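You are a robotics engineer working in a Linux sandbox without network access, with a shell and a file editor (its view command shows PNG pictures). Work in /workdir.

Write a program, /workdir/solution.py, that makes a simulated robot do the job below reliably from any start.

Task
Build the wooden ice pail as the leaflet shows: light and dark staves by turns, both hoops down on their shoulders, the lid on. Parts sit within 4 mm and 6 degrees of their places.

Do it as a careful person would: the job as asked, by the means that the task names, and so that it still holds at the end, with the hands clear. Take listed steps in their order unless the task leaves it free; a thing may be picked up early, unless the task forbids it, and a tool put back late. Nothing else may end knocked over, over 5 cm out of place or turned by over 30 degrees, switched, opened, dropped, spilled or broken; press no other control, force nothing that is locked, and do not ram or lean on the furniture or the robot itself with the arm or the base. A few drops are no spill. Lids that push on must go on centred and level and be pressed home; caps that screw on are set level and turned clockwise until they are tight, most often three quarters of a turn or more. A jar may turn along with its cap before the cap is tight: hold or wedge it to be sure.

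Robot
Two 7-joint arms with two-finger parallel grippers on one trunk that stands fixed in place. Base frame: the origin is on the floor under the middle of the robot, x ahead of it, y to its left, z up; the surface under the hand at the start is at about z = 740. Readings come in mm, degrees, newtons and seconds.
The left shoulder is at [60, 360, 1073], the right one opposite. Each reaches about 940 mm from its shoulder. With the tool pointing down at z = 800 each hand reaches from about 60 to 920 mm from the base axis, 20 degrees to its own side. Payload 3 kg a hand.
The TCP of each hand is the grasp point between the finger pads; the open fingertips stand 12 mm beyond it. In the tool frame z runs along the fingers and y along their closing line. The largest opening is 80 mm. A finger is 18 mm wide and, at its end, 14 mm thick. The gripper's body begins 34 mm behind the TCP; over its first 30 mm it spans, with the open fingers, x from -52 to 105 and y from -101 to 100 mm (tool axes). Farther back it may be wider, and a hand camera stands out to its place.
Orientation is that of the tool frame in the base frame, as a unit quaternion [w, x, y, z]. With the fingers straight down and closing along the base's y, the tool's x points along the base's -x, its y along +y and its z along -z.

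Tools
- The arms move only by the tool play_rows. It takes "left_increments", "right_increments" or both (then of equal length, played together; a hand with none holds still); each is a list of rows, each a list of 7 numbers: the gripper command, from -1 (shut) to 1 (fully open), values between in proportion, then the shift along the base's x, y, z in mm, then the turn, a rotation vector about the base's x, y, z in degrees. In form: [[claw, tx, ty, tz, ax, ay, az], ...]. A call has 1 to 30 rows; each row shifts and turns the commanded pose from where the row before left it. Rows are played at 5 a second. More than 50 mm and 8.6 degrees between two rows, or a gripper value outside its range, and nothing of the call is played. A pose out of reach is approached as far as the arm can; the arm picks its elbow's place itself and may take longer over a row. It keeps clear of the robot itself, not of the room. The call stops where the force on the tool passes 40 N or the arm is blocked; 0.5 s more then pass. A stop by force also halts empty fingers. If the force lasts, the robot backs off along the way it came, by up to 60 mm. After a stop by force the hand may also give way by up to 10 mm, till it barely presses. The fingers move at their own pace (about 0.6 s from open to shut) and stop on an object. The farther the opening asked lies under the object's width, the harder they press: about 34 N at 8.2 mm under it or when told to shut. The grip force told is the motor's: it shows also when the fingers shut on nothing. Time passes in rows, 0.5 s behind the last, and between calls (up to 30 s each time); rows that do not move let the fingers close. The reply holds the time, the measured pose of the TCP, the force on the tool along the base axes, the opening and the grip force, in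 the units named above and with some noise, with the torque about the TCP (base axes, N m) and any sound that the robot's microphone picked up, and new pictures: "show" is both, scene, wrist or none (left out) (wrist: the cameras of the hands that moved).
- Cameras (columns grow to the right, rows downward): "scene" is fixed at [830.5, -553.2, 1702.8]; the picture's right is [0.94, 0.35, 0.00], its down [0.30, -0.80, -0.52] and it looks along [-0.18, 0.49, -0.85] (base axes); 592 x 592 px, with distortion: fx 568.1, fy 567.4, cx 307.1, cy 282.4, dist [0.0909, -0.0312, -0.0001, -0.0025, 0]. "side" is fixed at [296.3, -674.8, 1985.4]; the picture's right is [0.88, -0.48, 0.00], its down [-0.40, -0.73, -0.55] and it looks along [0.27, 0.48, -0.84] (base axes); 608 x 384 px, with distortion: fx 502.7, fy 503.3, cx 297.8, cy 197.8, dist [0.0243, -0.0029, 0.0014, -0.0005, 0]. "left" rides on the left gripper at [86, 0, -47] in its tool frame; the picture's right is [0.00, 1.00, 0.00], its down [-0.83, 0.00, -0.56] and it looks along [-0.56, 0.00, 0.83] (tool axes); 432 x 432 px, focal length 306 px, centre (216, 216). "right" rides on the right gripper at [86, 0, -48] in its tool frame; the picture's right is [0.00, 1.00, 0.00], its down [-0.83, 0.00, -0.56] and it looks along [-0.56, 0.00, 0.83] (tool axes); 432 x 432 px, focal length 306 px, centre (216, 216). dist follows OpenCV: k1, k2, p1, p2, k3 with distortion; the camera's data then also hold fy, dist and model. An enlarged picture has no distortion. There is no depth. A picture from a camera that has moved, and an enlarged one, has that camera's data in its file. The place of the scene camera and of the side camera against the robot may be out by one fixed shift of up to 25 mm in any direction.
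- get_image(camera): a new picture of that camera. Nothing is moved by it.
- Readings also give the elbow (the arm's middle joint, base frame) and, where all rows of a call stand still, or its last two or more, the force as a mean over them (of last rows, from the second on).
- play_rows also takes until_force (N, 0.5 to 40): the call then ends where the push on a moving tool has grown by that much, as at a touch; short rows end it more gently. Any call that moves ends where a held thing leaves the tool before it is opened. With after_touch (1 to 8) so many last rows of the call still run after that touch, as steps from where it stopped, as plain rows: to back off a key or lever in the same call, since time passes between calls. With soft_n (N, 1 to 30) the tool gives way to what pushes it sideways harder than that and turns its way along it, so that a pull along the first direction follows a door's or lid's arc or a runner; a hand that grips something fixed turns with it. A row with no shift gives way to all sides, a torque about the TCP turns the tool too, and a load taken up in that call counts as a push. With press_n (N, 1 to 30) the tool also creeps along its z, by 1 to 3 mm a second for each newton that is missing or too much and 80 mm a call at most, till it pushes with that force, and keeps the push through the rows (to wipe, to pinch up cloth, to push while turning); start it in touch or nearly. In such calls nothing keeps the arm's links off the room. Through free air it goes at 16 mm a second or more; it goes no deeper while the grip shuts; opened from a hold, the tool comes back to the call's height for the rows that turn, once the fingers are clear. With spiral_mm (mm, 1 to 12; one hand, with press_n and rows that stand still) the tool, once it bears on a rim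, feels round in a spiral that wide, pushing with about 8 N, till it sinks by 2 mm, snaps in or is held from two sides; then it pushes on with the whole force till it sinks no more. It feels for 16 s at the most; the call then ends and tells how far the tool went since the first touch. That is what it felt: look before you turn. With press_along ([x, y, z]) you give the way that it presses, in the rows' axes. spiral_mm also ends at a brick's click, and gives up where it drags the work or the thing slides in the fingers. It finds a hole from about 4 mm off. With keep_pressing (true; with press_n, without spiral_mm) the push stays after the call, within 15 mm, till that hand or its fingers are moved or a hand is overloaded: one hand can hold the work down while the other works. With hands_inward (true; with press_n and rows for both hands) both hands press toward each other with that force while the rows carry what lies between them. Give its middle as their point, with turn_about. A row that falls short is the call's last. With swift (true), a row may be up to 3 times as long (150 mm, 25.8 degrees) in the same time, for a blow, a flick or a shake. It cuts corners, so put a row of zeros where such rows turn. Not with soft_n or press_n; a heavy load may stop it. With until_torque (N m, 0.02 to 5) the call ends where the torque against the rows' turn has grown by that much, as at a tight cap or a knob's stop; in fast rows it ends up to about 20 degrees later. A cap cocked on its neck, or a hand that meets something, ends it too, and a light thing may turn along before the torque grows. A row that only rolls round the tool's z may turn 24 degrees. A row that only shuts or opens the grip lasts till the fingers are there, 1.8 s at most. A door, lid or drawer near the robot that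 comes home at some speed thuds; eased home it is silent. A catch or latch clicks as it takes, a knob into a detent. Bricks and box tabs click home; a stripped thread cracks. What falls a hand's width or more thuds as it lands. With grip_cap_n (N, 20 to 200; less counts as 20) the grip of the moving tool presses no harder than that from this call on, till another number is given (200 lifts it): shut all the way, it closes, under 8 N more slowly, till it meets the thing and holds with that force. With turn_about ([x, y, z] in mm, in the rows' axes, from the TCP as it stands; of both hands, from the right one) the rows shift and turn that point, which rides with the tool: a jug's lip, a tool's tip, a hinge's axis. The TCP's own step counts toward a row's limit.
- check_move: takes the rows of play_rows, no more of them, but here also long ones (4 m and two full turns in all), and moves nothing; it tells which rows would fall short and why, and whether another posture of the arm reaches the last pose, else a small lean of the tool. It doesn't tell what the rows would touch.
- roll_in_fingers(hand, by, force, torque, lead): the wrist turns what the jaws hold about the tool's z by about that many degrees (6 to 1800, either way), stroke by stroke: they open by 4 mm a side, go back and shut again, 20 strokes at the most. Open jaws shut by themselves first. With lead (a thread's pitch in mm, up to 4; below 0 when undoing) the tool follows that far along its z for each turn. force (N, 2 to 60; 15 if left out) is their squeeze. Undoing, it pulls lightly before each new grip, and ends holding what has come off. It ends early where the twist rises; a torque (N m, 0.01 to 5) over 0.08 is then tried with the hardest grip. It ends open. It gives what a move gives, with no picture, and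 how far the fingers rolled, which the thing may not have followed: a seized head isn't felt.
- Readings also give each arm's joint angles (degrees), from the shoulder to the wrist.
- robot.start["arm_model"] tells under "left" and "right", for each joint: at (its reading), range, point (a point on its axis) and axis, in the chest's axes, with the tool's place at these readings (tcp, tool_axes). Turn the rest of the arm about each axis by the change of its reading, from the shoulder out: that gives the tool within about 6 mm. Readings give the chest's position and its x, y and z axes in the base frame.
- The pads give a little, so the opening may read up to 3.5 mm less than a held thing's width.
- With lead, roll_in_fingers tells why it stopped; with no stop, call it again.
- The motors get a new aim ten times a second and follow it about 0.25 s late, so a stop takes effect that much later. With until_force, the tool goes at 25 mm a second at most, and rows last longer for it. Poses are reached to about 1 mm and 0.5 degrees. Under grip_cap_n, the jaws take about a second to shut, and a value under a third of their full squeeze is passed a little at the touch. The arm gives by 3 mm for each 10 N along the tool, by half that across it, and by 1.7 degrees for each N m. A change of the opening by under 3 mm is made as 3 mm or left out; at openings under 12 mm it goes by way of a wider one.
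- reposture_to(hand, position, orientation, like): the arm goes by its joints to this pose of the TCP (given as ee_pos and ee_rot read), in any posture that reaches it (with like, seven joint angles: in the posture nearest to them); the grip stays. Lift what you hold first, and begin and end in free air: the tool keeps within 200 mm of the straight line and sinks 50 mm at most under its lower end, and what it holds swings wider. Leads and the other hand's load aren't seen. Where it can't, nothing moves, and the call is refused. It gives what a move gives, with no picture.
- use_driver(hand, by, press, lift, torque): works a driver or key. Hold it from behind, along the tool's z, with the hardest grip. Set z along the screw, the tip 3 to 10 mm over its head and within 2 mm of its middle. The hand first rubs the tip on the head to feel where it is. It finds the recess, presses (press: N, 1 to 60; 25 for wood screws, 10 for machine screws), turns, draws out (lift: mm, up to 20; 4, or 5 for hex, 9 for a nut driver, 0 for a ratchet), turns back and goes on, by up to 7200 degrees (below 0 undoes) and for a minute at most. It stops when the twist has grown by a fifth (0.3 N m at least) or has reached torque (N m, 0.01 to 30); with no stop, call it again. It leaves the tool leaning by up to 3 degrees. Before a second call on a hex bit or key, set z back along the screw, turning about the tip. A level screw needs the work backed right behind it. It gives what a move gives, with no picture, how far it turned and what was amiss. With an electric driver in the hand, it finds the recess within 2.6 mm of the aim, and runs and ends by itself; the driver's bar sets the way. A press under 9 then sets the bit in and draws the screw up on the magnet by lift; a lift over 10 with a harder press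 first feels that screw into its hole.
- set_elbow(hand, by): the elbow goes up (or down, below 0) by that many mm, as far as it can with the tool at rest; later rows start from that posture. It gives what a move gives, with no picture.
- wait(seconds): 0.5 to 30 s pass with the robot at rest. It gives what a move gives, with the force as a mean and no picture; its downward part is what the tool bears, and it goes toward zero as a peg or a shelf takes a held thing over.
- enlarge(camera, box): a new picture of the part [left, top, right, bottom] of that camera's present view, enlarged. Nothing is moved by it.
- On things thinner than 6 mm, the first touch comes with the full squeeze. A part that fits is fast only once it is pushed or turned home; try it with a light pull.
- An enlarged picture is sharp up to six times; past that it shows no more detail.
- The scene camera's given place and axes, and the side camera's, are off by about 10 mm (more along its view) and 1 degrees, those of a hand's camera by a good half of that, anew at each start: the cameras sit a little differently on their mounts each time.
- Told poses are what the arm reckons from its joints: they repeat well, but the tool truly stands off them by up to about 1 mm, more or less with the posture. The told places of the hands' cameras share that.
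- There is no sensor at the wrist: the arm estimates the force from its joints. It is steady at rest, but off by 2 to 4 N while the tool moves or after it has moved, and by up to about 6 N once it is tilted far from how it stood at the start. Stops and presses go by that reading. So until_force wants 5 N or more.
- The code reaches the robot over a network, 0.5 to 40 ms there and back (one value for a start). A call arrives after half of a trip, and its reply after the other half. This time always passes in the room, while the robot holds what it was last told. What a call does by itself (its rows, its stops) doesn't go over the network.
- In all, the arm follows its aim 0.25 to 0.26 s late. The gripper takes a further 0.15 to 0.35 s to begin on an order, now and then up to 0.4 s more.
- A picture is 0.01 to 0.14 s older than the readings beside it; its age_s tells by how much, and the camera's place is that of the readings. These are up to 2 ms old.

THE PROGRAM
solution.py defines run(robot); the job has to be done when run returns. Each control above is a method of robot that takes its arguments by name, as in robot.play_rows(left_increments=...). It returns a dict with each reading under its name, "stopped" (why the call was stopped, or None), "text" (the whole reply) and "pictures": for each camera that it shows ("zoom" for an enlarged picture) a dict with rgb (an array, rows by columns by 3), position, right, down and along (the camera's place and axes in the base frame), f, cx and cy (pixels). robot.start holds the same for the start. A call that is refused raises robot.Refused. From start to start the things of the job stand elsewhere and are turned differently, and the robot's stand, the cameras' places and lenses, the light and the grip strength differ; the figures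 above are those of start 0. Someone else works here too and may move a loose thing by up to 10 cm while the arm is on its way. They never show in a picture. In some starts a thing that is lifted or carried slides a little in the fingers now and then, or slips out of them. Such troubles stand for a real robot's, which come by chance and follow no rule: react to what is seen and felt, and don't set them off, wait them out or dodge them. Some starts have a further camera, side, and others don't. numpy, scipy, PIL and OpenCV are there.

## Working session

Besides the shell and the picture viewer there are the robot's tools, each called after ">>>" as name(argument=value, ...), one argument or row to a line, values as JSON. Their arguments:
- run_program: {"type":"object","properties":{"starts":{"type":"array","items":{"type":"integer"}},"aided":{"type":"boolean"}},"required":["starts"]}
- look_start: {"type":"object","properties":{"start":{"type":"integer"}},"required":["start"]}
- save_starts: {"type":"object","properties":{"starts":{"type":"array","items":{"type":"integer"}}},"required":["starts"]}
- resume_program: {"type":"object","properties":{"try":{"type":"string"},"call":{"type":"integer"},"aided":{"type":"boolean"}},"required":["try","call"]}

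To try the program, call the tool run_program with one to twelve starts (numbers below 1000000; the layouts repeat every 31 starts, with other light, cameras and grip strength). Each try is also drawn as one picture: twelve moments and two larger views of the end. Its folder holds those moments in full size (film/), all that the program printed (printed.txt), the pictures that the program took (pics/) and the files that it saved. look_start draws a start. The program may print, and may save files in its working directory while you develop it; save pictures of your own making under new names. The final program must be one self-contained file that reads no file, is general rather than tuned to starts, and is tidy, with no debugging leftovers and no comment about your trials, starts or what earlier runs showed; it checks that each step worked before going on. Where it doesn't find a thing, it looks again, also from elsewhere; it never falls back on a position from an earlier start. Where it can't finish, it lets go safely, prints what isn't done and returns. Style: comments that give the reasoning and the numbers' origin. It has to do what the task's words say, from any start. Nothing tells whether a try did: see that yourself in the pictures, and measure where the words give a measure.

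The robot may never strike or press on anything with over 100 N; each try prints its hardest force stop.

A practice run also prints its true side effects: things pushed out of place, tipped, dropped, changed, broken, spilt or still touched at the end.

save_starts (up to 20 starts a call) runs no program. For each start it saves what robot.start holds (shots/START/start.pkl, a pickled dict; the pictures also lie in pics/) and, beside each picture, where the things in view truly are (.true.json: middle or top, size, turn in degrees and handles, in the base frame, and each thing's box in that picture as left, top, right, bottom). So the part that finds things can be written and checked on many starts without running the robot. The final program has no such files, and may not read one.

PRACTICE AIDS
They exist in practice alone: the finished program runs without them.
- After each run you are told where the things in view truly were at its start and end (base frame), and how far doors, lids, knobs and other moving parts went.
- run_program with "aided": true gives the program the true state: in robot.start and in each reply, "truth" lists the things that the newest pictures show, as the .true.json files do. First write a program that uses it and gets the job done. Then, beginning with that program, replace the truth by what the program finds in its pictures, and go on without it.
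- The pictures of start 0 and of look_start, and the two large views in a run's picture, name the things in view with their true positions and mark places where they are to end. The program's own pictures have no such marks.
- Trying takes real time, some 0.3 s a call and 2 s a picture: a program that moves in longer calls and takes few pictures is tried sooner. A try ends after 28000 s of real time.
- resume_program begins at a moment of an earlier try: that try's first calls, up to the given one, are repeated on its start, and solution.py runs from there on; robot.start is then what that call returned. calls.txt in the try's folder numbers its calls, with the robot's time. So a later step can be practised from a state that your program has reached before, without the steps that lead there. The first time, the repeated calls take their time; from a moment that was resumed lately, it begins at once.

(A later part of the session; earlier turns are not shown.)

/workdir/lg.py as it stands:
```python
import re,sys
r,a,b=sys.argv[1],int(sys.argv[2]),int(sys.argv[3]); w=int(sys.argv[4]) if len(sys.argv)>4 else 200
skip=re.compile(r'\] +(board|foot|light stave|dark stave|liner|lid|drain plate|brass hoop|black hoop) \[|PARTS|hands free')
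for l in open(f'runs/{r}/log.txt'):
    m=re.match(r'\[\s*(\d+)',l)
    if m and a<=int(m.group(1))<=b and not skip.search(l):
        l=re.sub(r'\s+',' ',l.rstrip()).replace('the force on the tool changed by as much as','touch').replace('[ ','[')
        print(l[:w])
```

>>> run_program(
  starts=[75,85,86,87,88,89,90,91,92,93,94,95],
)

```text
start 75: the program ran to its end; ended at 834 s after 519 calls; force stops 0; side effects: none; picture: runs/043_start75/film.png
truly, at the start (base frame, mm): pail foot middle [765.0, -29.0, 764.0], turned -90.0 degrees; light stave middle [619.0, 74.0, 804.0], turned -90.0 degrees; dark stave middle [621.0, -136.0, 804.0], turned -90.0 degrees; light stave middle [618.0, 157.0, 804.0], turned -90.0 degrees; dark stave middle [621.0, -219.0, 804.0], turned -90.0 degrees; light stave middle [617.0, 240.0, 804.0], turned -90.0 degrees; dark stave middle [622.0, -302.0, 804.0], turned -90.0 degrees; light stave middle [617.0, 323.0, 804.0], turned -90.0 degrees; dark stave middle [623.0, -385.0, 804.0], turned -90.0 degrees; black hoop middle [807.0, 353.0, 757.0], turned -29.0 degrees; brass hoop middle [758.0, -381.0, 755.0], turned -85.0 degrees; steel liner middle [716.0, 165.0, 801.0], turned 28.0 degrees; drain plate middle [715.0, -195.0, 793.0], turned -90.0 degrees; pail lid middle [839.0, -187.0, 770.0], turned -90.0 degrees; door lever middle [389.0, 622.0, 1021.0], turned to -0.0 degrees (shut 0.0, open 40.0)
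truly, at the end (base frame, mm): pail foot middle [719.0, -29.0, 764.0], turned -80.0 degrees; light stave middle [661.0, -38.0, 814.0], turned -80.0 degrees; dark stave middle [671.0, 5.0, 814.0], turned -125.0 degrees; light stave middle [709.0, 29.0, 814.0], turned -170.0 degrees; dark stave middle [685.0, -76.0, 814.0], turned -35.0 degrees; light stave middle [729.0, -86.0, 814.0], turned 10.0 degrees; dark stave middle [767.0, -62.0, 814.0], turned 54.0 degrees; light stave middle [777.0, -19.0, 814.0], turned 100.0 degrees; dark stave middle [752.0, 19.0, 814.0], turned 145.0 degrees; black hoop middle [719.0, -28.0, 811.0], turned 10.0 degrees; brass hoop middle [719.0, -28.0, 851.0], turned -170.0 degrees; steel liner middle [719.0, -28.0, 831.0], turned 31.0 degrees; drain plate middle [720.0, -28.0, 827.0], turned -76.0 degrees; pail lid middle [719.0, -28.0, 897.0], turned -101.0 degrees; door lever middle [389.0, 622.0, 1021.0], turned to -0.0 degrees (shut 0.0, open 40.0)
truly, parts that move: door lever turns from 0 (shut) to 40 (open) degrees: -0 at the start, -0 to -0 on the way, -0 at the end
The pail is built.
calls 519 pics 114 robot time 830.7 real 1241 cpu 133 elbows 423.9 -432.9

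start 85: the program ran to its end; ended at 838 s after 520 calls; force stops 0; side effects: none; picture: runs/043_start85/film.png
truly, at the start (base frame, mm): pail foot middle [769.0, 25.0, 764.0], turned -90.0 degrees; light stave middle [624.0, 130.0, 804.0], turned -90.0 degrees; dark stave middle [623.0, -80.0, 804.0], turned -90.0 degrees; light stave middle [624.0, 213.0, 804.0], turned -90.0 degrees; dark stave middle [622.0, -163.0, 804.0], turned -90.0 degrees; light stave middle [624.0, 296.0, 804.0], turned -90.0 degrees; dark stave middle [622.0, -246.0, 804.0], turned -90.0 degrees; light stave middle [625.0, 379.0, 804.0], turned -90.0 degrees; dark stave middle [621.0, -329.0, 804.0], turned -90.0 degrees; black hoop middle [803.0, 410.0, 757.0], turned 62.0 degrees; brass hoop middle [787.0, -294.0, 755.0], turned 0.0 degrees; steel liner middle [863.0, 193.0, 801.0], turned 87.0 degrees; drain plate middle [716.0, -140.0, 793.0], turned -90.0 degrees; pail lid middle [840.0, -134.0, 770.0], turned -90.0 degrees; door lever middle [389.0, 672.0, 1021.0], turned to -0.0 degrees (shut 0.0, open 40.0); grey work board middle [739.0, 25.0, 750.0], turned -90.0 degrees
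truly, at the end (base frame, mm): pail foot middle [728.0, 24.0, 764.0], turned -62.0 degrees; light stave middle [676.0, -4.0, 814.0], turned -62.0 degrees; dark stave middle [672.0, 41.0, 814.0], turned -107.0 degrees; light stave middle [701.0, 75.0, 814.0], turned -152.0 degrees; dark stave middle [712.0, -32.0, 814.0], turned -17.0 degrees; light stave middle [780.0, 51.0, 814.0], turned 118.0 degrees; dark stave middle [784.0, 7.0, 814.0], turned 73.0 degrees; light stave middle [756.0, -28.0, 814.0], turned 28.0 degrees; dark stave middle [746.0, 79.0, 814.0], turned 163.0 degrees; black hoop middle [728.0, 23.0, 811.0], turned -62.0 degrees; brass hoop middle [728.0, 23.0, 851.0], turned 118.0 degrees; steel liner middle [728.0, 23.0, 831.0], turned 81.0 degrees; drain plate middle [729.0, 23.0, 827.0], turned -102.0 degrees; pail lid middle [728.0, 24.0, 897.0], turned -92.0 degrees; door lever middle [389.0, 672.0, 1021.0], turned to -0.0 degrees (shut 0.0, open 40.0)
truly, parts that move: door lever turns from 0 (shut) to 40 (open) degrees: -0 at the start, -0 to -0 on the way, -0 at the end
The pail is built.
calls 520 pics 114 robot time 834.9 real 1246 cpu 136 elbows 450.0 -405.1

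start 86: the program ran to its end; ended at 914 s after 553 calls; force stops 0; side effects: none; picture: runs/043_start86/film.png
truly, at the start (base frame, mm): pail foot middle [770.0, 23.0, 764.0], turned -87.0 degrees; light stave middle [619.0, 120.0, 804.0], turned -87.0 degrees; dark stave middle [631.0, -89.0, 804.0], turned -87.0 degrees; light stave middle [615.0, 203.0, 804.0], turned -87.0 degrees; dark stave middle [635.0, -172.0, 804.0], turned -87.0 degrees; light stave middle [610.0, 286.0, 804.0], turned -87.0 degrees; dark stave middle [640.0, -255.0, 804.0], turned -87.0 degrees; light stave middle [606.0, 369.0, 804.0], turned -87.0 degrees; dark stave middle [644.0, -338.0, 804.0], turned -87.0 degrees; black hoop middle [789.0, 372.0, 757.0], turned 132.0 degrees; brass hoop middle [807.0, -293.0, 755.0], turned 3.0 degrees; steel liner middle [811.0, 186.0, 801.0], turned -87.0 degrees; drain plate middle [727.0, -144.0, 793.0], turned -87.0 degrees; pail lid middle [851.0, -130.0, 770.0], turned -87.0 degrees; grey work board middle [740.0, 22.0, 750.0], turned -87.0 degrees
truly, at the end (base frame, mm): pail foot middle [726.0, 14.0, 764.0], turned -68.0 degrees; light stave middle [672.0, -8.0, 814.0], turned -68.0 degrees; dark stave middle [672.0, 36.0, 814.0], turned -113.0 degrees; light stave middle [703.0, 68.0, 814.0], turned -157.0 degrees; dark stave middle [703.0, -39.0, 814.0], turned -23.0 degrees; light stave middle [747.0, -40.0, 814.0], turned 22.0 degrees; dark stave middle [780.0, -8.0, 814.0], turned 67.0 degrees; light stave middle [780.0, 37.0, 814.0], turned 112.0 degrees; dark stave middle [748.0, 68.0, 814.0], turned 158.0 degrees; black hoop middle [727.0, 14.0, 811.0], turned -158.0 degrees; brass hoop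 middle [726.0, 15.0, 851.0], turned 22.0 degrees; steel liner middle [726.0, 14.0, 831.0], turned -93.0 degrees; drain plate middle [726.0, 15.0, 827.0], turned -100.0 degrees; pail lid middle [726.0, 15.0, 897.0], turned -74.0 degrees; door lever middle [389.0, 722.0, 1021.0], turned to -0.0 degrees (shut 0.0, open 40.0)
truly, parts that move: door lever turns from 0 (shut) to 40 (open) degrees: -0 at the start, -0 to -0 on the way, -0 at the end
Setback: the liner is not where it was.
The pail is built.
calls 553 pics 122 robot time 911.0 real 1461 cpu 230 elbows 440.0 -403.1

start 87: the program ran to its end; ended at 1087 s after 649 calls; force stops 0; side effects: none; picture: runs/043_start87/film.png
truly, at the start (base frame, mm): pail foot middle [770.0, 72.0, 764.0], turned -90.0 degrees; light stave middle [625.0, 177.0, 804.0], turned -90.0 degrees; dark stave middle [624.0, -33.0, 804.0], turned -90.0 degrees; light stave middle [625.0, 260.0, 804.0], turned -90.0 degrees; dark stave middle [624.0, -116.0, 804.0], turned -90.0 degrees; light stave middle [625.0, 343.0, 804.0], turned -90.0 degrees; dark stave middle [624.0, -199.0, 804.0], turned -90.0 degrees; light stave middle [625.0, 426.0, 804.0], turned -90.0 degrees; dark stave middle [624.0, -282.0, 804.0], turned -90.0 degrees; black hoop middle [762.0, 466.0, 757.0], turned 65.0 degrees; brass hoop middle [757.0, -267.0, 755.0], turned 118.0 degrees; steel liner middle [820.0, 232.0, 801.0], turned -90.0 degrees; drain plate middle [718.0, -93.0, 793.0], turned -90.0 degrees; pail lid middle [842.0, -86.0, 770.0], turned -90.0 degrees; grey work board middle [740.0, 72.0, 750.0], turned -90.0 degrees
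truly, at the end (base frame, mm): pail foot middle [715.0, 48.0, 764.0], turned -61.0 degrees; light stave middle [664.0, 20.0, 814.0], turned -61.0 degrees; dark stave middle [659.0, 64.0, 814.0], turned -106.0 degrees; light stave middle [687.0, 99.0, 814.0], turned -151.0 degrees; dark stave middle [699.0, -8.0, 814.0], turned -16.0 degrees; light stave middle [743.0, -3.0, 814.0], turned 29.0 degrees; dark stave middle [771.0, 32.0, 814.0], turned 74.0 degrees; light stave middle [766.0, 76.0, 814.0], turned 120.0 degrees; dark stave middle [731.0, 104.0, 814.0], turned 164.0 degrees; black hoop middle [715.0, 47.0, 811.0], turned -61.0 degrees; brass hoop middle [715.0, 47.0, 851.0], turned 119.0 degrees; steel liner middle [716.0, 48.0, 831.0], turned -79.0 degrees; drain plate middle [715.0, 47.0, 827.0], turned -99.0 degrees; pail lid middle [716.0, 48.0, 897.0], turned -84.0 degrees; door lever middle [389.0, 722.0, 1021.0], turned to -0.0 degrees (shut 0.0, open 40.0)
truly, parts that move: door lever turns from 0 (shut) to 40 (open) degrees: -0 at the start, -0 to -0 on the way, -0 at the end
Setback: the right arm was stopped on its way: stopped in row 10 (right hand): the held thing left the tool; the commanded pose is now the measured one.
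Setback: the left arm was stopped on its way: stopped in row 4 (left hand): the held thing left the tool; the commanded pose is now the measured one.
The pail is built.
calls 649 pics 137 robot time 1084.4 real 1638 cpu 271 elbows 474.8 -489.0

start 88: the program ran to its end; ended at 958 s after 579 calls; force stops 0; side effects: none; picture: runs/043_start88/film.png
truly, at the start (base frame, mm): pail foot middle [770.0, -28.0, 764.0], turned -90.0 degrees; light stave middle [625.0, 77.0, 804.0], turned -90.0 degrees; dark stave middle [625.0, -133.0, 804.0], turned -90.0 degrees; light stave middle [625.0, 160.0, 804.0], turned -90.0 degrees; dark stave middle [625.0, -216.0, 804.0], turned -90.0 degrees; light stave middle [625.0, 243.0, 804.0], turned -90.0 degrees; dark stave middle [625.0, -299.0, 804.0], turned -90.0 degrees; light stave middle [625.0, 326.0, 804.0], turned -90.0 degrees; dark stave middle [625.0, -382.0, 804.0], turned -90.0 degrees; black hoop middle [796.0, 341.0, 757.0], turned -73.0 degrees; brass hoop middle [806.0, -402.0, 755.0], turned 48.0 degrees; steel liner middle [849.0, 141.0, 801.0], turned 83.0 degrees; drain plate middle [718.0, -193.0, 793.0], turned -90.0 degrees; pail lid middle [842.0, -186.0, 770.0], turned -90.0 degrees; door lever middle [389.0, 622.0, 1021.0], turned to -0.0 degrees (shut 0.0, open 40.0)
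truly, at the end (base frame, mm): pail foot middle [721.0, -25.0, 764.0], turned -77.0 degrees; light stave middle [664.0, -38.0, 814.0], turned -77.0 degrees; dark stave middle [671.0, 6.0, 814.0], turned -122.0 degrees; light stave middle [707.0, 32.0, 814.0], turned -167.0 degrees; dark stave middle [689.0, -74.0, 814.0], turned -32.0 degrees; light stave middle [734.0, -82.0, 814.0], turned 13.0 degrees; dark stave middle [770.0, -56.0, 814.0], turned 58.0 degrees; light stave middle [777.0, -12.0, 814.0], turned 103.0 degrees; dark stave middle [752.0, 24.0, 814.0], turned 148.0 degrees; black hoop middle [721.0, -26.0, 811.0], turned 103.0 degrees; brass hoop middle [720.0, -24.0, 851.0], turned 103.0 degrees; steel liner middle [720.0, -25.0, 831.0], turned 95.0 degrees; drain plate middle [720.0, -24.0, 827.0], turned -81.0 degrees; pail lid middle [721.0, -25.0, 897.0], turned -75.0 degrees; door lever middle [389.0, 622.0, 1021.0], turned to -0.0 degrees (shut 0.0, open 40.0)
truly, parts that move: door lever turns from 0 (shut) to 40 (open) degrees: -0 at the start, -0 to -0 on the way, -0 at the end
Setback: the liner is not where it was.
The pail is built.
calls 579 pics 126 robot time 955.3 real 1504 cpu 235 elbows 413.0 -441.2

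start 89: the program ran to its end; ended at 831 s after 520 calls; force stops 0; side effects: none; picture: runs/043_start89/film.png
truly, at the start (base frame, mm): pail foot middle [787.0, 72.0, 764.0], turned -22.0 degrees; light stave middle [625.0, 177.0, 804.0], turned -90.0 degrees; dark stave middle [624.0, -33.0, 804.0], turned -90.0 degrees; light stave middle [625.0, 260.0, 804.0], turned -90.0 degrees; dark stave middle [624.0, -116.0, 804.0], turned -90.0 degrees; light stave middle [625.0, 343.0, 804.0], turned -90.0 degrees; dark stave middle [624.0, -199.0, 804.0], turned -90.0 degrees; light stave middle [625.0, 426.0, 804.0], turned -90.0 degrees; dark stave middle [624.0, -282.0, 804.0], turned -90.0 degrees; black hoop middle [793.0, 468.0, 757.0], turned 44.0 degrees; brass hoop middle [806.0, -302.0, 755.0], turned -13.0 degrees; steel liner middle [816.0, 259.0, 801.0], turned 91.0 degrees; drain plate middle [718.0, -93.0, 793.0], turned -90.0 degrees; pail lid middle [847.0, -100.0, 770.0], turned -7.0 degrees; grey work board middle [740.0, 72.0, 750.0], turned -90.0 degrees
truly, at the end (base frame, mm): pail foot middle [711.0, 49.0, 764.0], turned -13.0 degrees; light stave middle [662.0, 18.0, 814.0], turned -58.0 degrees; dark stave middle [654.0, 62.0, 814.0], turned -103.0 degrees; light stave middle [680.0, 98.0, 814.0], turned -148.0 degrees; dark stave middle [698.0, -8.0, 814.0], turned -13.0 degrees; light stave middle [742.0, -1.0, 814.0], turned 32.0 degrees; dark stave middle [724.0, 106.0, 814.0], turned 167.0 degrees; light stave middle [761.0, 80.0, 814.0], turned 123.0 degrees; dark stave middle [768.0, 36.0, 814.0], turned 77.0 degrees; black hoop middle [711.0, 48.0, 811.0], turned -58.0 degrees; brass hoop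 middle [711.0, 49.0, 851.0], turned 122.0 degrees; steel liner middle [711.0, 50.0, 831.0], turned 100.0 degrees; drain plate middle [711.0, 49.0, 827.0], turned -84.0 degrees; pail lid middle [712.0, 49.0, 897.0], turned -5.0 degrees; door lever middle [389.0, 722.0, 1021.0], turned to -0.0 degrees (shut 0.0, open 40.0)
truly, parts that move: door lever turns from 0 (shut) to 40 (open) degrees: -0 at the start, -0 to -0 on the way, -0 at the end
The pail is built.
calls 520 pics 114 robot time 827.5 real 1236 cpu 137 elbows 495.1 -420.1

start 90: the program ran to its end; ended at 941 s after 572 calls; force stops 0; side effects: none; picture: runs/043_start90/film.png
truly, at the start (base frame, mm): pail foot middle [820.0, -28.0, 764.0], turned -90.0 degrees; light stave middle [675.0, 77.0, 804.0], turned -90.0 degrees; dark stave middle [674.0, -133.0, 804.0], turned -90.0 degrees; light stave middle [675.0, 160.0, 804.0], turned -90.0 degrees; dark stave middle [674.0, -216.0, 804.0], turned -90.0 degrees; light stave middle [675.0, 243.0, 804.0], turned -90.0 degrees; dark stave middle [674.0, -299.0, 804.0], turned -90.0 degrees; light stave middle [675.0, 326.0, 804.0], turned -90.0 degrees; dark stave middle [674.0, -382.0, 804.0], turned -90.0 degrees; black hoop middle [812.0, 335.0, 757.0], turned 28.0 degrees; brass hoop middle [814.0, -388.0, 755.0], turned 77.0 degrees; steel liner middle [870.0, 132.0, 801.0], turned -90.0 degrees; drain plate middle [644.0, -21.0, 793.0], turned 92.0 degrees; pail lid middle [834.0, -215.0, 770.0], turned 170.0 degrees
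truly, at the end (base frame, mm): pail foot middle [724.0, -28.0, 764.0], turned -76.0 degrees; light stave middle [668.0, -42.0, 814.0], turned -76.0 degrees; dark stave middle [674.0, 2.0, 814.0], turned -121.0 degrees; light stave middle [710.0, 29.0, 814.0], turned -166.0 degrees; dark stave middle [694.0, -78.0, 814.0], turned -32.0 degrees; light stave middle [737.0, -85.0, 814.0], turned 14.0 degrees; dark stave middle [774.0, -58.0, 814.0], turned 58.0 degrees; light stave middle [781.0, -14.0, 814.0], turned 104.0 degrees; dark stave middle [754.0, 22.0, 814.0], turned 149.0 degrees; black hoop middle [724.0, -28.0, 811.0], turned -76.0 degrees; brass hoop middle [724.0, -27.0, 851.0], turned 104.0 degrees; steel liner middle [725.0, -27.0, 831.0], turned -98.0 degrees; drain plate middle [724.0, -27.0, 827.0], turned 22.0 degrees; pail lid middle [724.0, -27.0, 897.0], turned -176.0 degrees
The pail is built.
calls 572 pics 122 robot time 937.5 real 1352 cpu 149 elbows 405.9 -430.9

start 91: the program ran to its end; ended at 983 s after 607 calls; force stops 0; side effects: none; picture: runs/043_start91/film.png
truly, at the start (base frame, mm): pail foot middle [773.0, -28.0, 764.0], turned -90.0 degrees; light stave middle [628.0, 78.0, 804.0], turned -90.0 degrees; dark stave middle [627.0, -132.0, 804.0], turned -90.0 degrees; light stave middle [629.0, 161.0, 804.0], turned -90.0 degrees; dark stave middle [627.0, -215.0, 804.0], turned -90.0 degrees; light stave middle [629.0, 244.0, 804.0], turned -90.0 degrees; dark stave middle [626.0, -298.0, 804.0], turned -90.0 degrees; light stave middle [629.0, 327.0, 804.0], turned -90.0 degrees; dark stave middle [626.0, -381.0, 804.0], turned -90.0 degrees; black hoop middle [813.0, 323.0, 757.0],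 turned -70.0 degrees; brass hoop middle [791.0, -390.0, 755.0], turned 111.0 degrees; steel liner middle [824.0, 132.0, 801.0], turned -90.0 degrees; drain plate middle [713.0, -222.0, 793.0], turned -104.0 degrees; pail lid middle [845.0, -187.0, 770.0], turned -90.0 degrees; grey work board middle [743.0, -28.0, 750.0], turned -90.0 degrees; door lever middle [389.0, 622.0, 1021.0], turned to -0.0 degrees (shut 0.0, open 40.0)
truly, at the end (base frame, mm): pail foot middle [725.0, -28.0, 764.0], turned -77.0 degrees; light stave middle [668.0, -41.0, 814.0], turned -77.0 degrees; dark stave middle [675.0, 3.0, 814.0], turned -122.0 degrees; light stave middle [711.0, 29.0, 814.0], turned -167.0 degrees; dark stave middle [694.0, -77.0, 814.0], turned -32.0 degrees; light stave middle [738.0, -85.0, 814.0], turned 13.0 degrees; dark stave middle [774.0, -59.0, 814.0], turned 58.0 degrees; light stave middle [782.0, -15.0, 814.0], turned 103.0 degrees; dark stave middle [756.0, 21.0, 814.0], turned 148.0 degrees; black hoop middle [725.0, -29.0, 811.0], turned 103.0 degrees; brass hoop middle [724.0, -29.0, 851.0], turned 103.0 degrees; steel liner middle [726.0, -28.0, 831.0], turned -69.0 degrees; drain plate middle [726.0, -27.0, 827.0], turned -93.0 degrees; pail lid middle [725.0, -28.0, 897.0], turned -77.0 degrees; door lever middle [389.0, 622.0, 1021.0], turned to -0.0 degrees (shut 0.0, open 40.0)
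truly, parts that move: door lever turns from 0 (shut) to 40 (open) degrees: -0 at the start, -0 to -0 on the way, -0 at the end
Setback: the left arm was stopped on its way: stopped in row 6 (left hand): the held thing left the tool; the commanded pose is now the measured one.
The pail is built.
calls 607 pics 131 robot time 980.2 real 1557 cpu 237 elbows 431.0 -438.1

start 92: the program ran to its end; ended at 923 s after 567 calls; force stops 0; side effects: none; picture: runs/043_start92/film.png
truly, at the start (base frame, mm): pail foot middle [812.0, 26.0, 764.0], turned -88.0 degrees; light stave middle [664.0, 127.0, 804.0], turned -88.0 degrees; dark stave middle [670.0, -83.0, 804.0], turned -88.0 degrees; light stave middle [662.0, 210.0, 804.0], turned -88.0 degrees; dark stave middle [672.0, -166.0, 804.0], turned -88.0 degrees; light stave middle [660.0, 293.0, 804.0], turned -88.0 degrees; dark stave middle [674.0, -249.0, 804.0], turned -88.0 degrees; light stave middle [657.0, 376.0, 804.0], turned -88.0 degrees; dark stave middle [676.0, -332.0, 804.0], turned -88.0 degrees; black hoop middle [840.0, 403.0, 757.0], turned 6.0 degrees; brass hoop middle [843.0, -350.0, 755.0], turned 74.0 degrees; steel liner middle [846.0, 191.0, 801.0], turned 8.0 degrees; drain plate middle [765.0, -140.0, 793.0], turned -88.0 degrees; pail lid middle [907.0, -178.0, 770.0], turned 5.0 degrees; grey work board middle [782.0, 25.0, 750.0], turned -88.0 degrees
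truly, at the end (base frame, mm): pail foot middle [726.0, 26.0, 764.0], turned -59.0 degrees; light stave middle [676.0, -4.0, 814.0], turned -59.0 degrees; dark stave middle [669.0, 40.0, 814.0], turned -104.0 degrees; light stave middle [695.0, 76.0, 814.0], turned -149.0 degrees; dark stave middle [711.0, -31.0, 814.0], turned -14.0 degrees; light stave middle [776.0, 55.0, 814.0], turned 121.0 degrees; dark stave middle [782.0, 11.0, 814.0], turned 75.0 degrees; light stave middle [756.0, -25.0, 814.0], turned 30.0 degrees; dark stave middle [740.0, 83.0, 814.0], turned 166.0 degrees; black hoop middle [726.0, 26.0, 811.0], turned -59.0 degrees; brass hoop middle [726.0, 25.0, 851.0], turned 121.0 degrees; steel liner middle [725.0, 25.0, 831.0], turned 20.0 degrees; drain plate middle [725.0, 26.0, 827.0], turned -93.0 degrees; pail lid middle [725.0, 25.0, 897.0], turned 6.0 degrees; door lever middle [439.0, 672.0, 1021.0], turned to -0.0 degrees (shut 0.0, open 40.0)
truly, parts that move: door lever turns from 0 (shut) to 40 (open) degrees: -0 at the start, -0 to -0 on the way, -0 at the end
Setback: the right arm was stopped on its way: stopped in row 3 (right hand): the held thing left the tool; the commanded pose is now the measured one.
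The pail is built.
calls 567 pics 122 robot time 920.1 real 1484 cpu 274 elbows 407.0 -418.0

start 93: the program ran to its end; ended at 908 s after 553 calls; force stops 0; side effects: none; picture: runs/043_start93/film.png
truly, at the start (base frame, mm): pail foot middle [770.0, -28.0, 764.0], turned -90.0 degrees; light stave middle [625.0, 77.0, 804.0], turned -90.0 degrees; dark stave middle [624.0, -133.0, 804.0], turned -90.0 degrees; light stave middle [625.0, 160.0, 804.0], turned -90.0 degrees; dark stave middle [624.0, -216.0, 804.0], turned -90.0 degrees; light stave middle [625.0, 243.0, 804.0], turned -90.0 degrees; dark stave middle [624.0, -299.0, 804.0], turned -90.0 degrees; light stave middle [625.0, 326.0, 804.0], turned -90.0 degrees; dark stave middle [624.0, -382.0, 804.0], turned -90.0 degrees; black hoop middle [794.0, 369.0, 757.0], turned 37.0 degrees; brass hoop middle [754.0, -393.0, 755.0], turned 165.0 degrees; steel liner middle [779.0, 141.0, 801.0], turned 82.0 degrees; drain plate middle [718.0, -193.0, 793.0], turned -90.0 degrees; pail lid middle [836.0, -210.0, 770.0], turned -177.0 degrees; door lever middle [389.0, 622.0, 1021.0], turned to -0.0 degrees (shut 0.0, open 40.0)
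truly, at the end (base frame, mm): pail foot middle [720.0, -28.0, 764.0], turned -76.0 degrees; light stave middle [664.0, -42.0, 814.0], turned -76.0 degrees; dark stave middle [670.0, 2.0, 814.0], turned -121.0 degrees; light stave middle [706.0, 29.0, 814.0], turned -166.0 degrees; dark stave middle [690.0, -78.0, 814.0], turned -32.0 degrees; light stave middle [734.0, -85.0, 814.0], turned 13.0 degrees; dark stave middle [750.0, 22.0, 814.0], turned 148.0 degrees; light stave middle [777.0, -14.0, 814.0], turned 104.0 degrees; dark stave middle [770.0, -59.0, 814.0], turned 59.0 degrees; black hoop middle [721.0, -28.0, 811.0], turned 13.0 degrees; brass hoop middle [721.0, -28.0, 851.0], turned -167.0 degrees; steel liner middle [721.0, -27.0, 831.0], turned 87.0 degrees; drain plate middle [720.0, -27.0, 827.0], turned -92.0 degrees; pail lid middle [721.0, -28.0, 897.0], turned 168.0 degrees; door lever middle [389.0, 622.0, 1021.0], turned to -0.0 degrees (shut 0.0, open 40.0)
truly, parts that move: door lever turns from 0 (shut) to 40 (open) degrees: -0 at the start, -0 to -0 on the way, -0 at the end
Setback: the hand met something on its way down to the black hoop.
The pail is built.
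calls 553 pics 122 robot time 905.1 real 1347 cpu 165 elbows 423.0 -431.9

start 94: the program ran to its end; ended at 886 s after 545 calls; force stops 0; side effects: none; picture: runs/043_start94/film.png
truly, at the start (base frame, mm): pail foot middle [770.0, 72.0, 764.0], turned -90.0 degrees; light stave middle [625.0, 177.0, 804.0], turned -90.0 degrees; dark stave middle [624.0, -33.0, 804.0], turned -90.0 degrees; light stave middle [625.0, 260.0, 804.0], turned -90.0 degrees; dark stave middle [624.0, -116.0, 804.0], turned -90.0 degrees; light stave middle [625.0, 343.0, 804.0], turned -90.0 degrees; dark stave middle [624.0, -199.0, 804.0], turned -90.0 degrees; light stave middle [625.0, 426.0, 804.0], turned -90.0 degrees; dark stave middle [624.0, -282.0, 804.0], turned -90.0 degrees; black hoop middle [796.0, 465.0, 757.0], turned -99.0 degrees; brass hoop middle [760.0, -290.0, 755.0], turned -175.0 degrees; steel liner middle [820.0, 232.0, 801.0], turned -90.0 degrees; drain plate middle [718.0, -93.0, 793.0], turned -90.0 degrees; pail lid middle [842.0, -86.0, 770.0], turned -90.0 degrees; door lever middle [389.0, 722.0, 1021.0], turned to -0.0 degrees (shut 0.0, open 40.0); grey work board middle [740.0, 72.0, 750.0], turned -90.0 degrees
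truly, at the end (base frame, mm): pail foot middle [709.0, 49.0, 764.0], turned -61.0 degrees; light stave middle [658.0, 22.0, 814.0], turned -61.0 degrees; dark stave middle [653.0, 66.0, 814.0], turned -106.0 degrees; light stave middle [681.0, 101.0, 814.0], turned -151.0 degrees; dark stave middle [693.0, -7.0, 814.0], turned -16.0 degrees; light stave middle [737.0, -2.0, 814.0], turned 28.0 degrees; dark stave middle [725.0, 106.0, 814.0], turned 164.0 degrees; light stave middle [760.0, 77.0, 814.0], turned 119.0 degrees; dark stave middle [765.0, 33.0, 814.0], turned 73.0 degrees; black hoop middle [710.0, 50.0, 811.0], turned 119.0 degrees; brass hoop middle [709.0, 50.0, 851.0], turned -62.0 degrees; steel liner middle [708.0, 49.0, 831.0], turned -81.0 degrees; drain plate middle [709.0, 50.0, 827.0], turned -87.0 degrees; pail lid middle [709.0, 50.0, 897.0], turned -91.0 degrees; door lever middle [389.0, 722.0, 1021.0], turned to -0.0 degrees (shut 0.0, open 40.0)
truly, parts that move: door lever turns from 0 (shut) to 40 (open) degrees: -0 at the start, -0 to -0 on the way, -0 at the end
The pail is built.
calls 545 pics 118 robot time 882.4 real 1276 cpu 142 elbows 496.1 -417.1

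start 95: the program ran to its end; ended at 921 s after 572 calls; force stops 0; side effects: none; picture: runs/043_start95/film.png
truly, at the start (base frame, mm): pail foot middle [761.0, -19.0, 764.0], turned -91.0 degrees; light stave middle [618.0, 89.0, 804.0], turned -91.0 degrees; dark stave middle [613.0, -121.0, 804.0], turned -91.0 degrees; light stave middle [619.0, 172.0, 804.0], turned -91.0 degrees; dark stave middle [612.0, -204.0, 804.0], turned -91.0 degrees; light stave middle [621.0, 255.0, 804.0], turned -91.0 degrees; dark stave middle [610.0, -287.0, 804.0], turned -91.0 degrees; light stave middle [623.0, 338.0, 804.0], turned -91.0 degrees; dark stave middle [608.0, -370.0, 804.0], turned -91.0 degrees; black hoop middle [781.0, 334.0, 757.0], turned -64.0 degrees; brass hoop middle [767.0, -401.0, 755.0], turned 116.0 degrees; steel liner middle [860.0, 143.0, 801.0], turned -98.0 degrees; drain plate middle [705.0, -183.0, 793.0], turned -91.0 degrees; pail lid middle [830.0, -178.0, 770.0], turned -91.0 degrees; grey work board middle [731.0, -18.0, 750.0], turned -91.0 degrees
truly, at the end (base frame, mm): pail foot middle [721.0, -17.0, 764.0], turned -77.0 degrees; light stave middle [664.0, -29.0, 814.0], turned -77.0 degrees; dark stave middle [672.0, 14.0, 814.0], turned -123.0 degrees; light stave middle [708.0, 40.0, 814.0], turned -167.0 degrees; dark stave middle [690.0, -66.0, 814.0], turned -32.0 degrees; light stave middle [734.0, -74.0, 814.0], turned 13.0 degrees; dark stave middle [771.0, -48.0, 814.0], turned 58.0 degrees; light stave middle [779.0, -4.0, 814.0], turned 103.0 degrees; dark stave middle [753.0, 32.0, 814.0], turned 147.0 degrees; black hoop middle [721.0, -17.0, 811.0], turned 103.0 degrees;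 brass hoop middle [721.0, -17.0, 851.0], turned 102.0 degrees; steel liner middle [722.0, -16.0, 831.0], turned -87.0 degrees; drain plate middle [721.0, -17.0, 827.0], turned -78.0 degrees; pail lid middle [722.0, -17.0, 897.0], turned -77.0 degrees; door lever middle [389.0, 622.0, 1021.0], turned to -0.0 degrees (shut 0.0, open 40.0)
truly, parts that move: door lever turns from 0 (shut) to 40 (open) degrees: -0 at the start, -0 to -0 on the way, -0 at the end
The pail is built.
calls 572 pics 122 robot time 918.1 real 1348 cpu 146 elbows 426.1 -437.0
```

```bash
cd /workdir && ls && cat mk.sh && wc -l src/*.py && python lg.py 043_start93 300 420 | head -80
```

```text
dev
lay.py
lg.py
m.py
mk.sh
mont.py
pics
rs.sh
runs
shots
show.py
solution.py
src
start0
v
#!/bin/bash
cd /workdir
if [ "$1" = final ]; then cat src/[0-9]*.py > solution.py; else cat src/[0-9]*.py dev/hooks.py $@ > solution.py; fi
python -m pyflakes solution.py 2>/dev/null; python -c "import solution" ; rm -f log.txt
   100 src/10_head.py
   281 src/20_shapes.py
   301 src/30_vision.py
   213 src/40_arm.py
   248 src/50_parts.py
   389 src/60_bench.py
   233 src/65_plan.py
   372 src/70_job.py
  2137 total
[303 t 473.6] STOP row 8 (right hand): touch [-0.4, 0.3, -1.1] [749.2, 20.5, 861.7] w 8.0 []
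[303 t 473.6] lower True off [0.14 0.09 0.2 0.17 -0.08 -0.04] F [-0.4, 0.3, -1.1] [0.02, -0.15, 0.06]
[311 t 483.8] === add dark stave
[312 t 483.8] plan dark stave right dislike 2 slot -45 [763.37 -55.84] yaw -90>58 tilt 7>8 stretch 478 659 []
[316 t 494.9] look dark stave True [632.04 -381.98 748.66 0.02 0.03 179.68] [0.82, 0.81]
[320 t 500.1] look dark stave True [632.06 -381.8 748.69 0.04 -0. 179.74] [0.77, 0.69]
[322 t 503.5] took dark stave w 8.0 f 33.9 inhand [-0.17 1.26 -0.65 0.22 0.12 0.16] [] F [-1.6, -1.6, -1.6]
[337 t 531.1] STOP row 9 (right hand): touch [0.0, -0.9, -0.4] [767.8, -56.6, 860.4] w 8.0 []
[337 t 531.1] lower True off [-0.1 -0.22 0.33 -0.06 -0.23 -0.16] F [0.0, -0.9, -0.4] [0.2, 0.15, 0.12]
[345 t 542.0] === add black hoop
[346 t 542.0] plan black hoop left dislike 26 slot 0 [718.89 -28.46] yaw 37>13 tilt 17>17 stretch 558 590 []
[350 t 551.5] look black hoop True [793.55 368.15 749.18 -0.08 -0.11 36.77] [0.76, 0.76]
[354 t 558.9] look black hoop True [793.97 368.08 749.17 -0.08 -0.04 36.89] [0.76, 0.74]
[355 t 561.1] STOP row 7 (left hand): touch w [-1.6, -2.0, 1.7] [731.2, 322.0, 773.9] w 32.2 []
[355 t 561.1] SETBACK in take the hand met something on its way down to the black hoop []
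[378 t 597.3] === add black hoop
[379 t 597.3] plan black hoop left dislike 26 slot 0 [719.57 -28.78] yaw 37>14 tilt 17>17 stretch 557 591 []
[383 t 633.1] look black hoop True [793.68 368.28 749.22 -0.08 -0.1 36.72] [0.73, 0.84, 0.79, 0.84, 0.75, 0.77, 0.76, 0.77]
[387 t 640.4] look black hoop True [794.05 368.36 749.21 -0.06 -0.06 36.84] [0.77, 0.77]
[390 t 644.7] took black hoop w 15.7 f 33.9 inhand [-0.06 0.08 0.02 0.04 -0.11 -0.01] [] F [-1.6, -1.8, 0.7]
[405 t 668.5] STOP row 7 (left hand): touch w [-1.8, -2.0, -0.7] [644.7, -45.5, 817.5] w 15.7 []
[405 t 668.5] lower True off [0.46 0.4 0.8 0.02 -0.12 -0.06] F [-1.8, -2.0, -0.7] [0.14, 0.05, 0.04]
[413 t 679.3] === add brass hoop
[414 t 679.3] plan brass hoop right dislike 9 slot 180 [718.65 -28.48] yaw -15>13 tilt 6>6 stretch 525 557 []
[418 t 688.8] look brass hoop True [754.23 -393.09 749.37 0.04 0.11 164.96] [0.84, 0.84]
```

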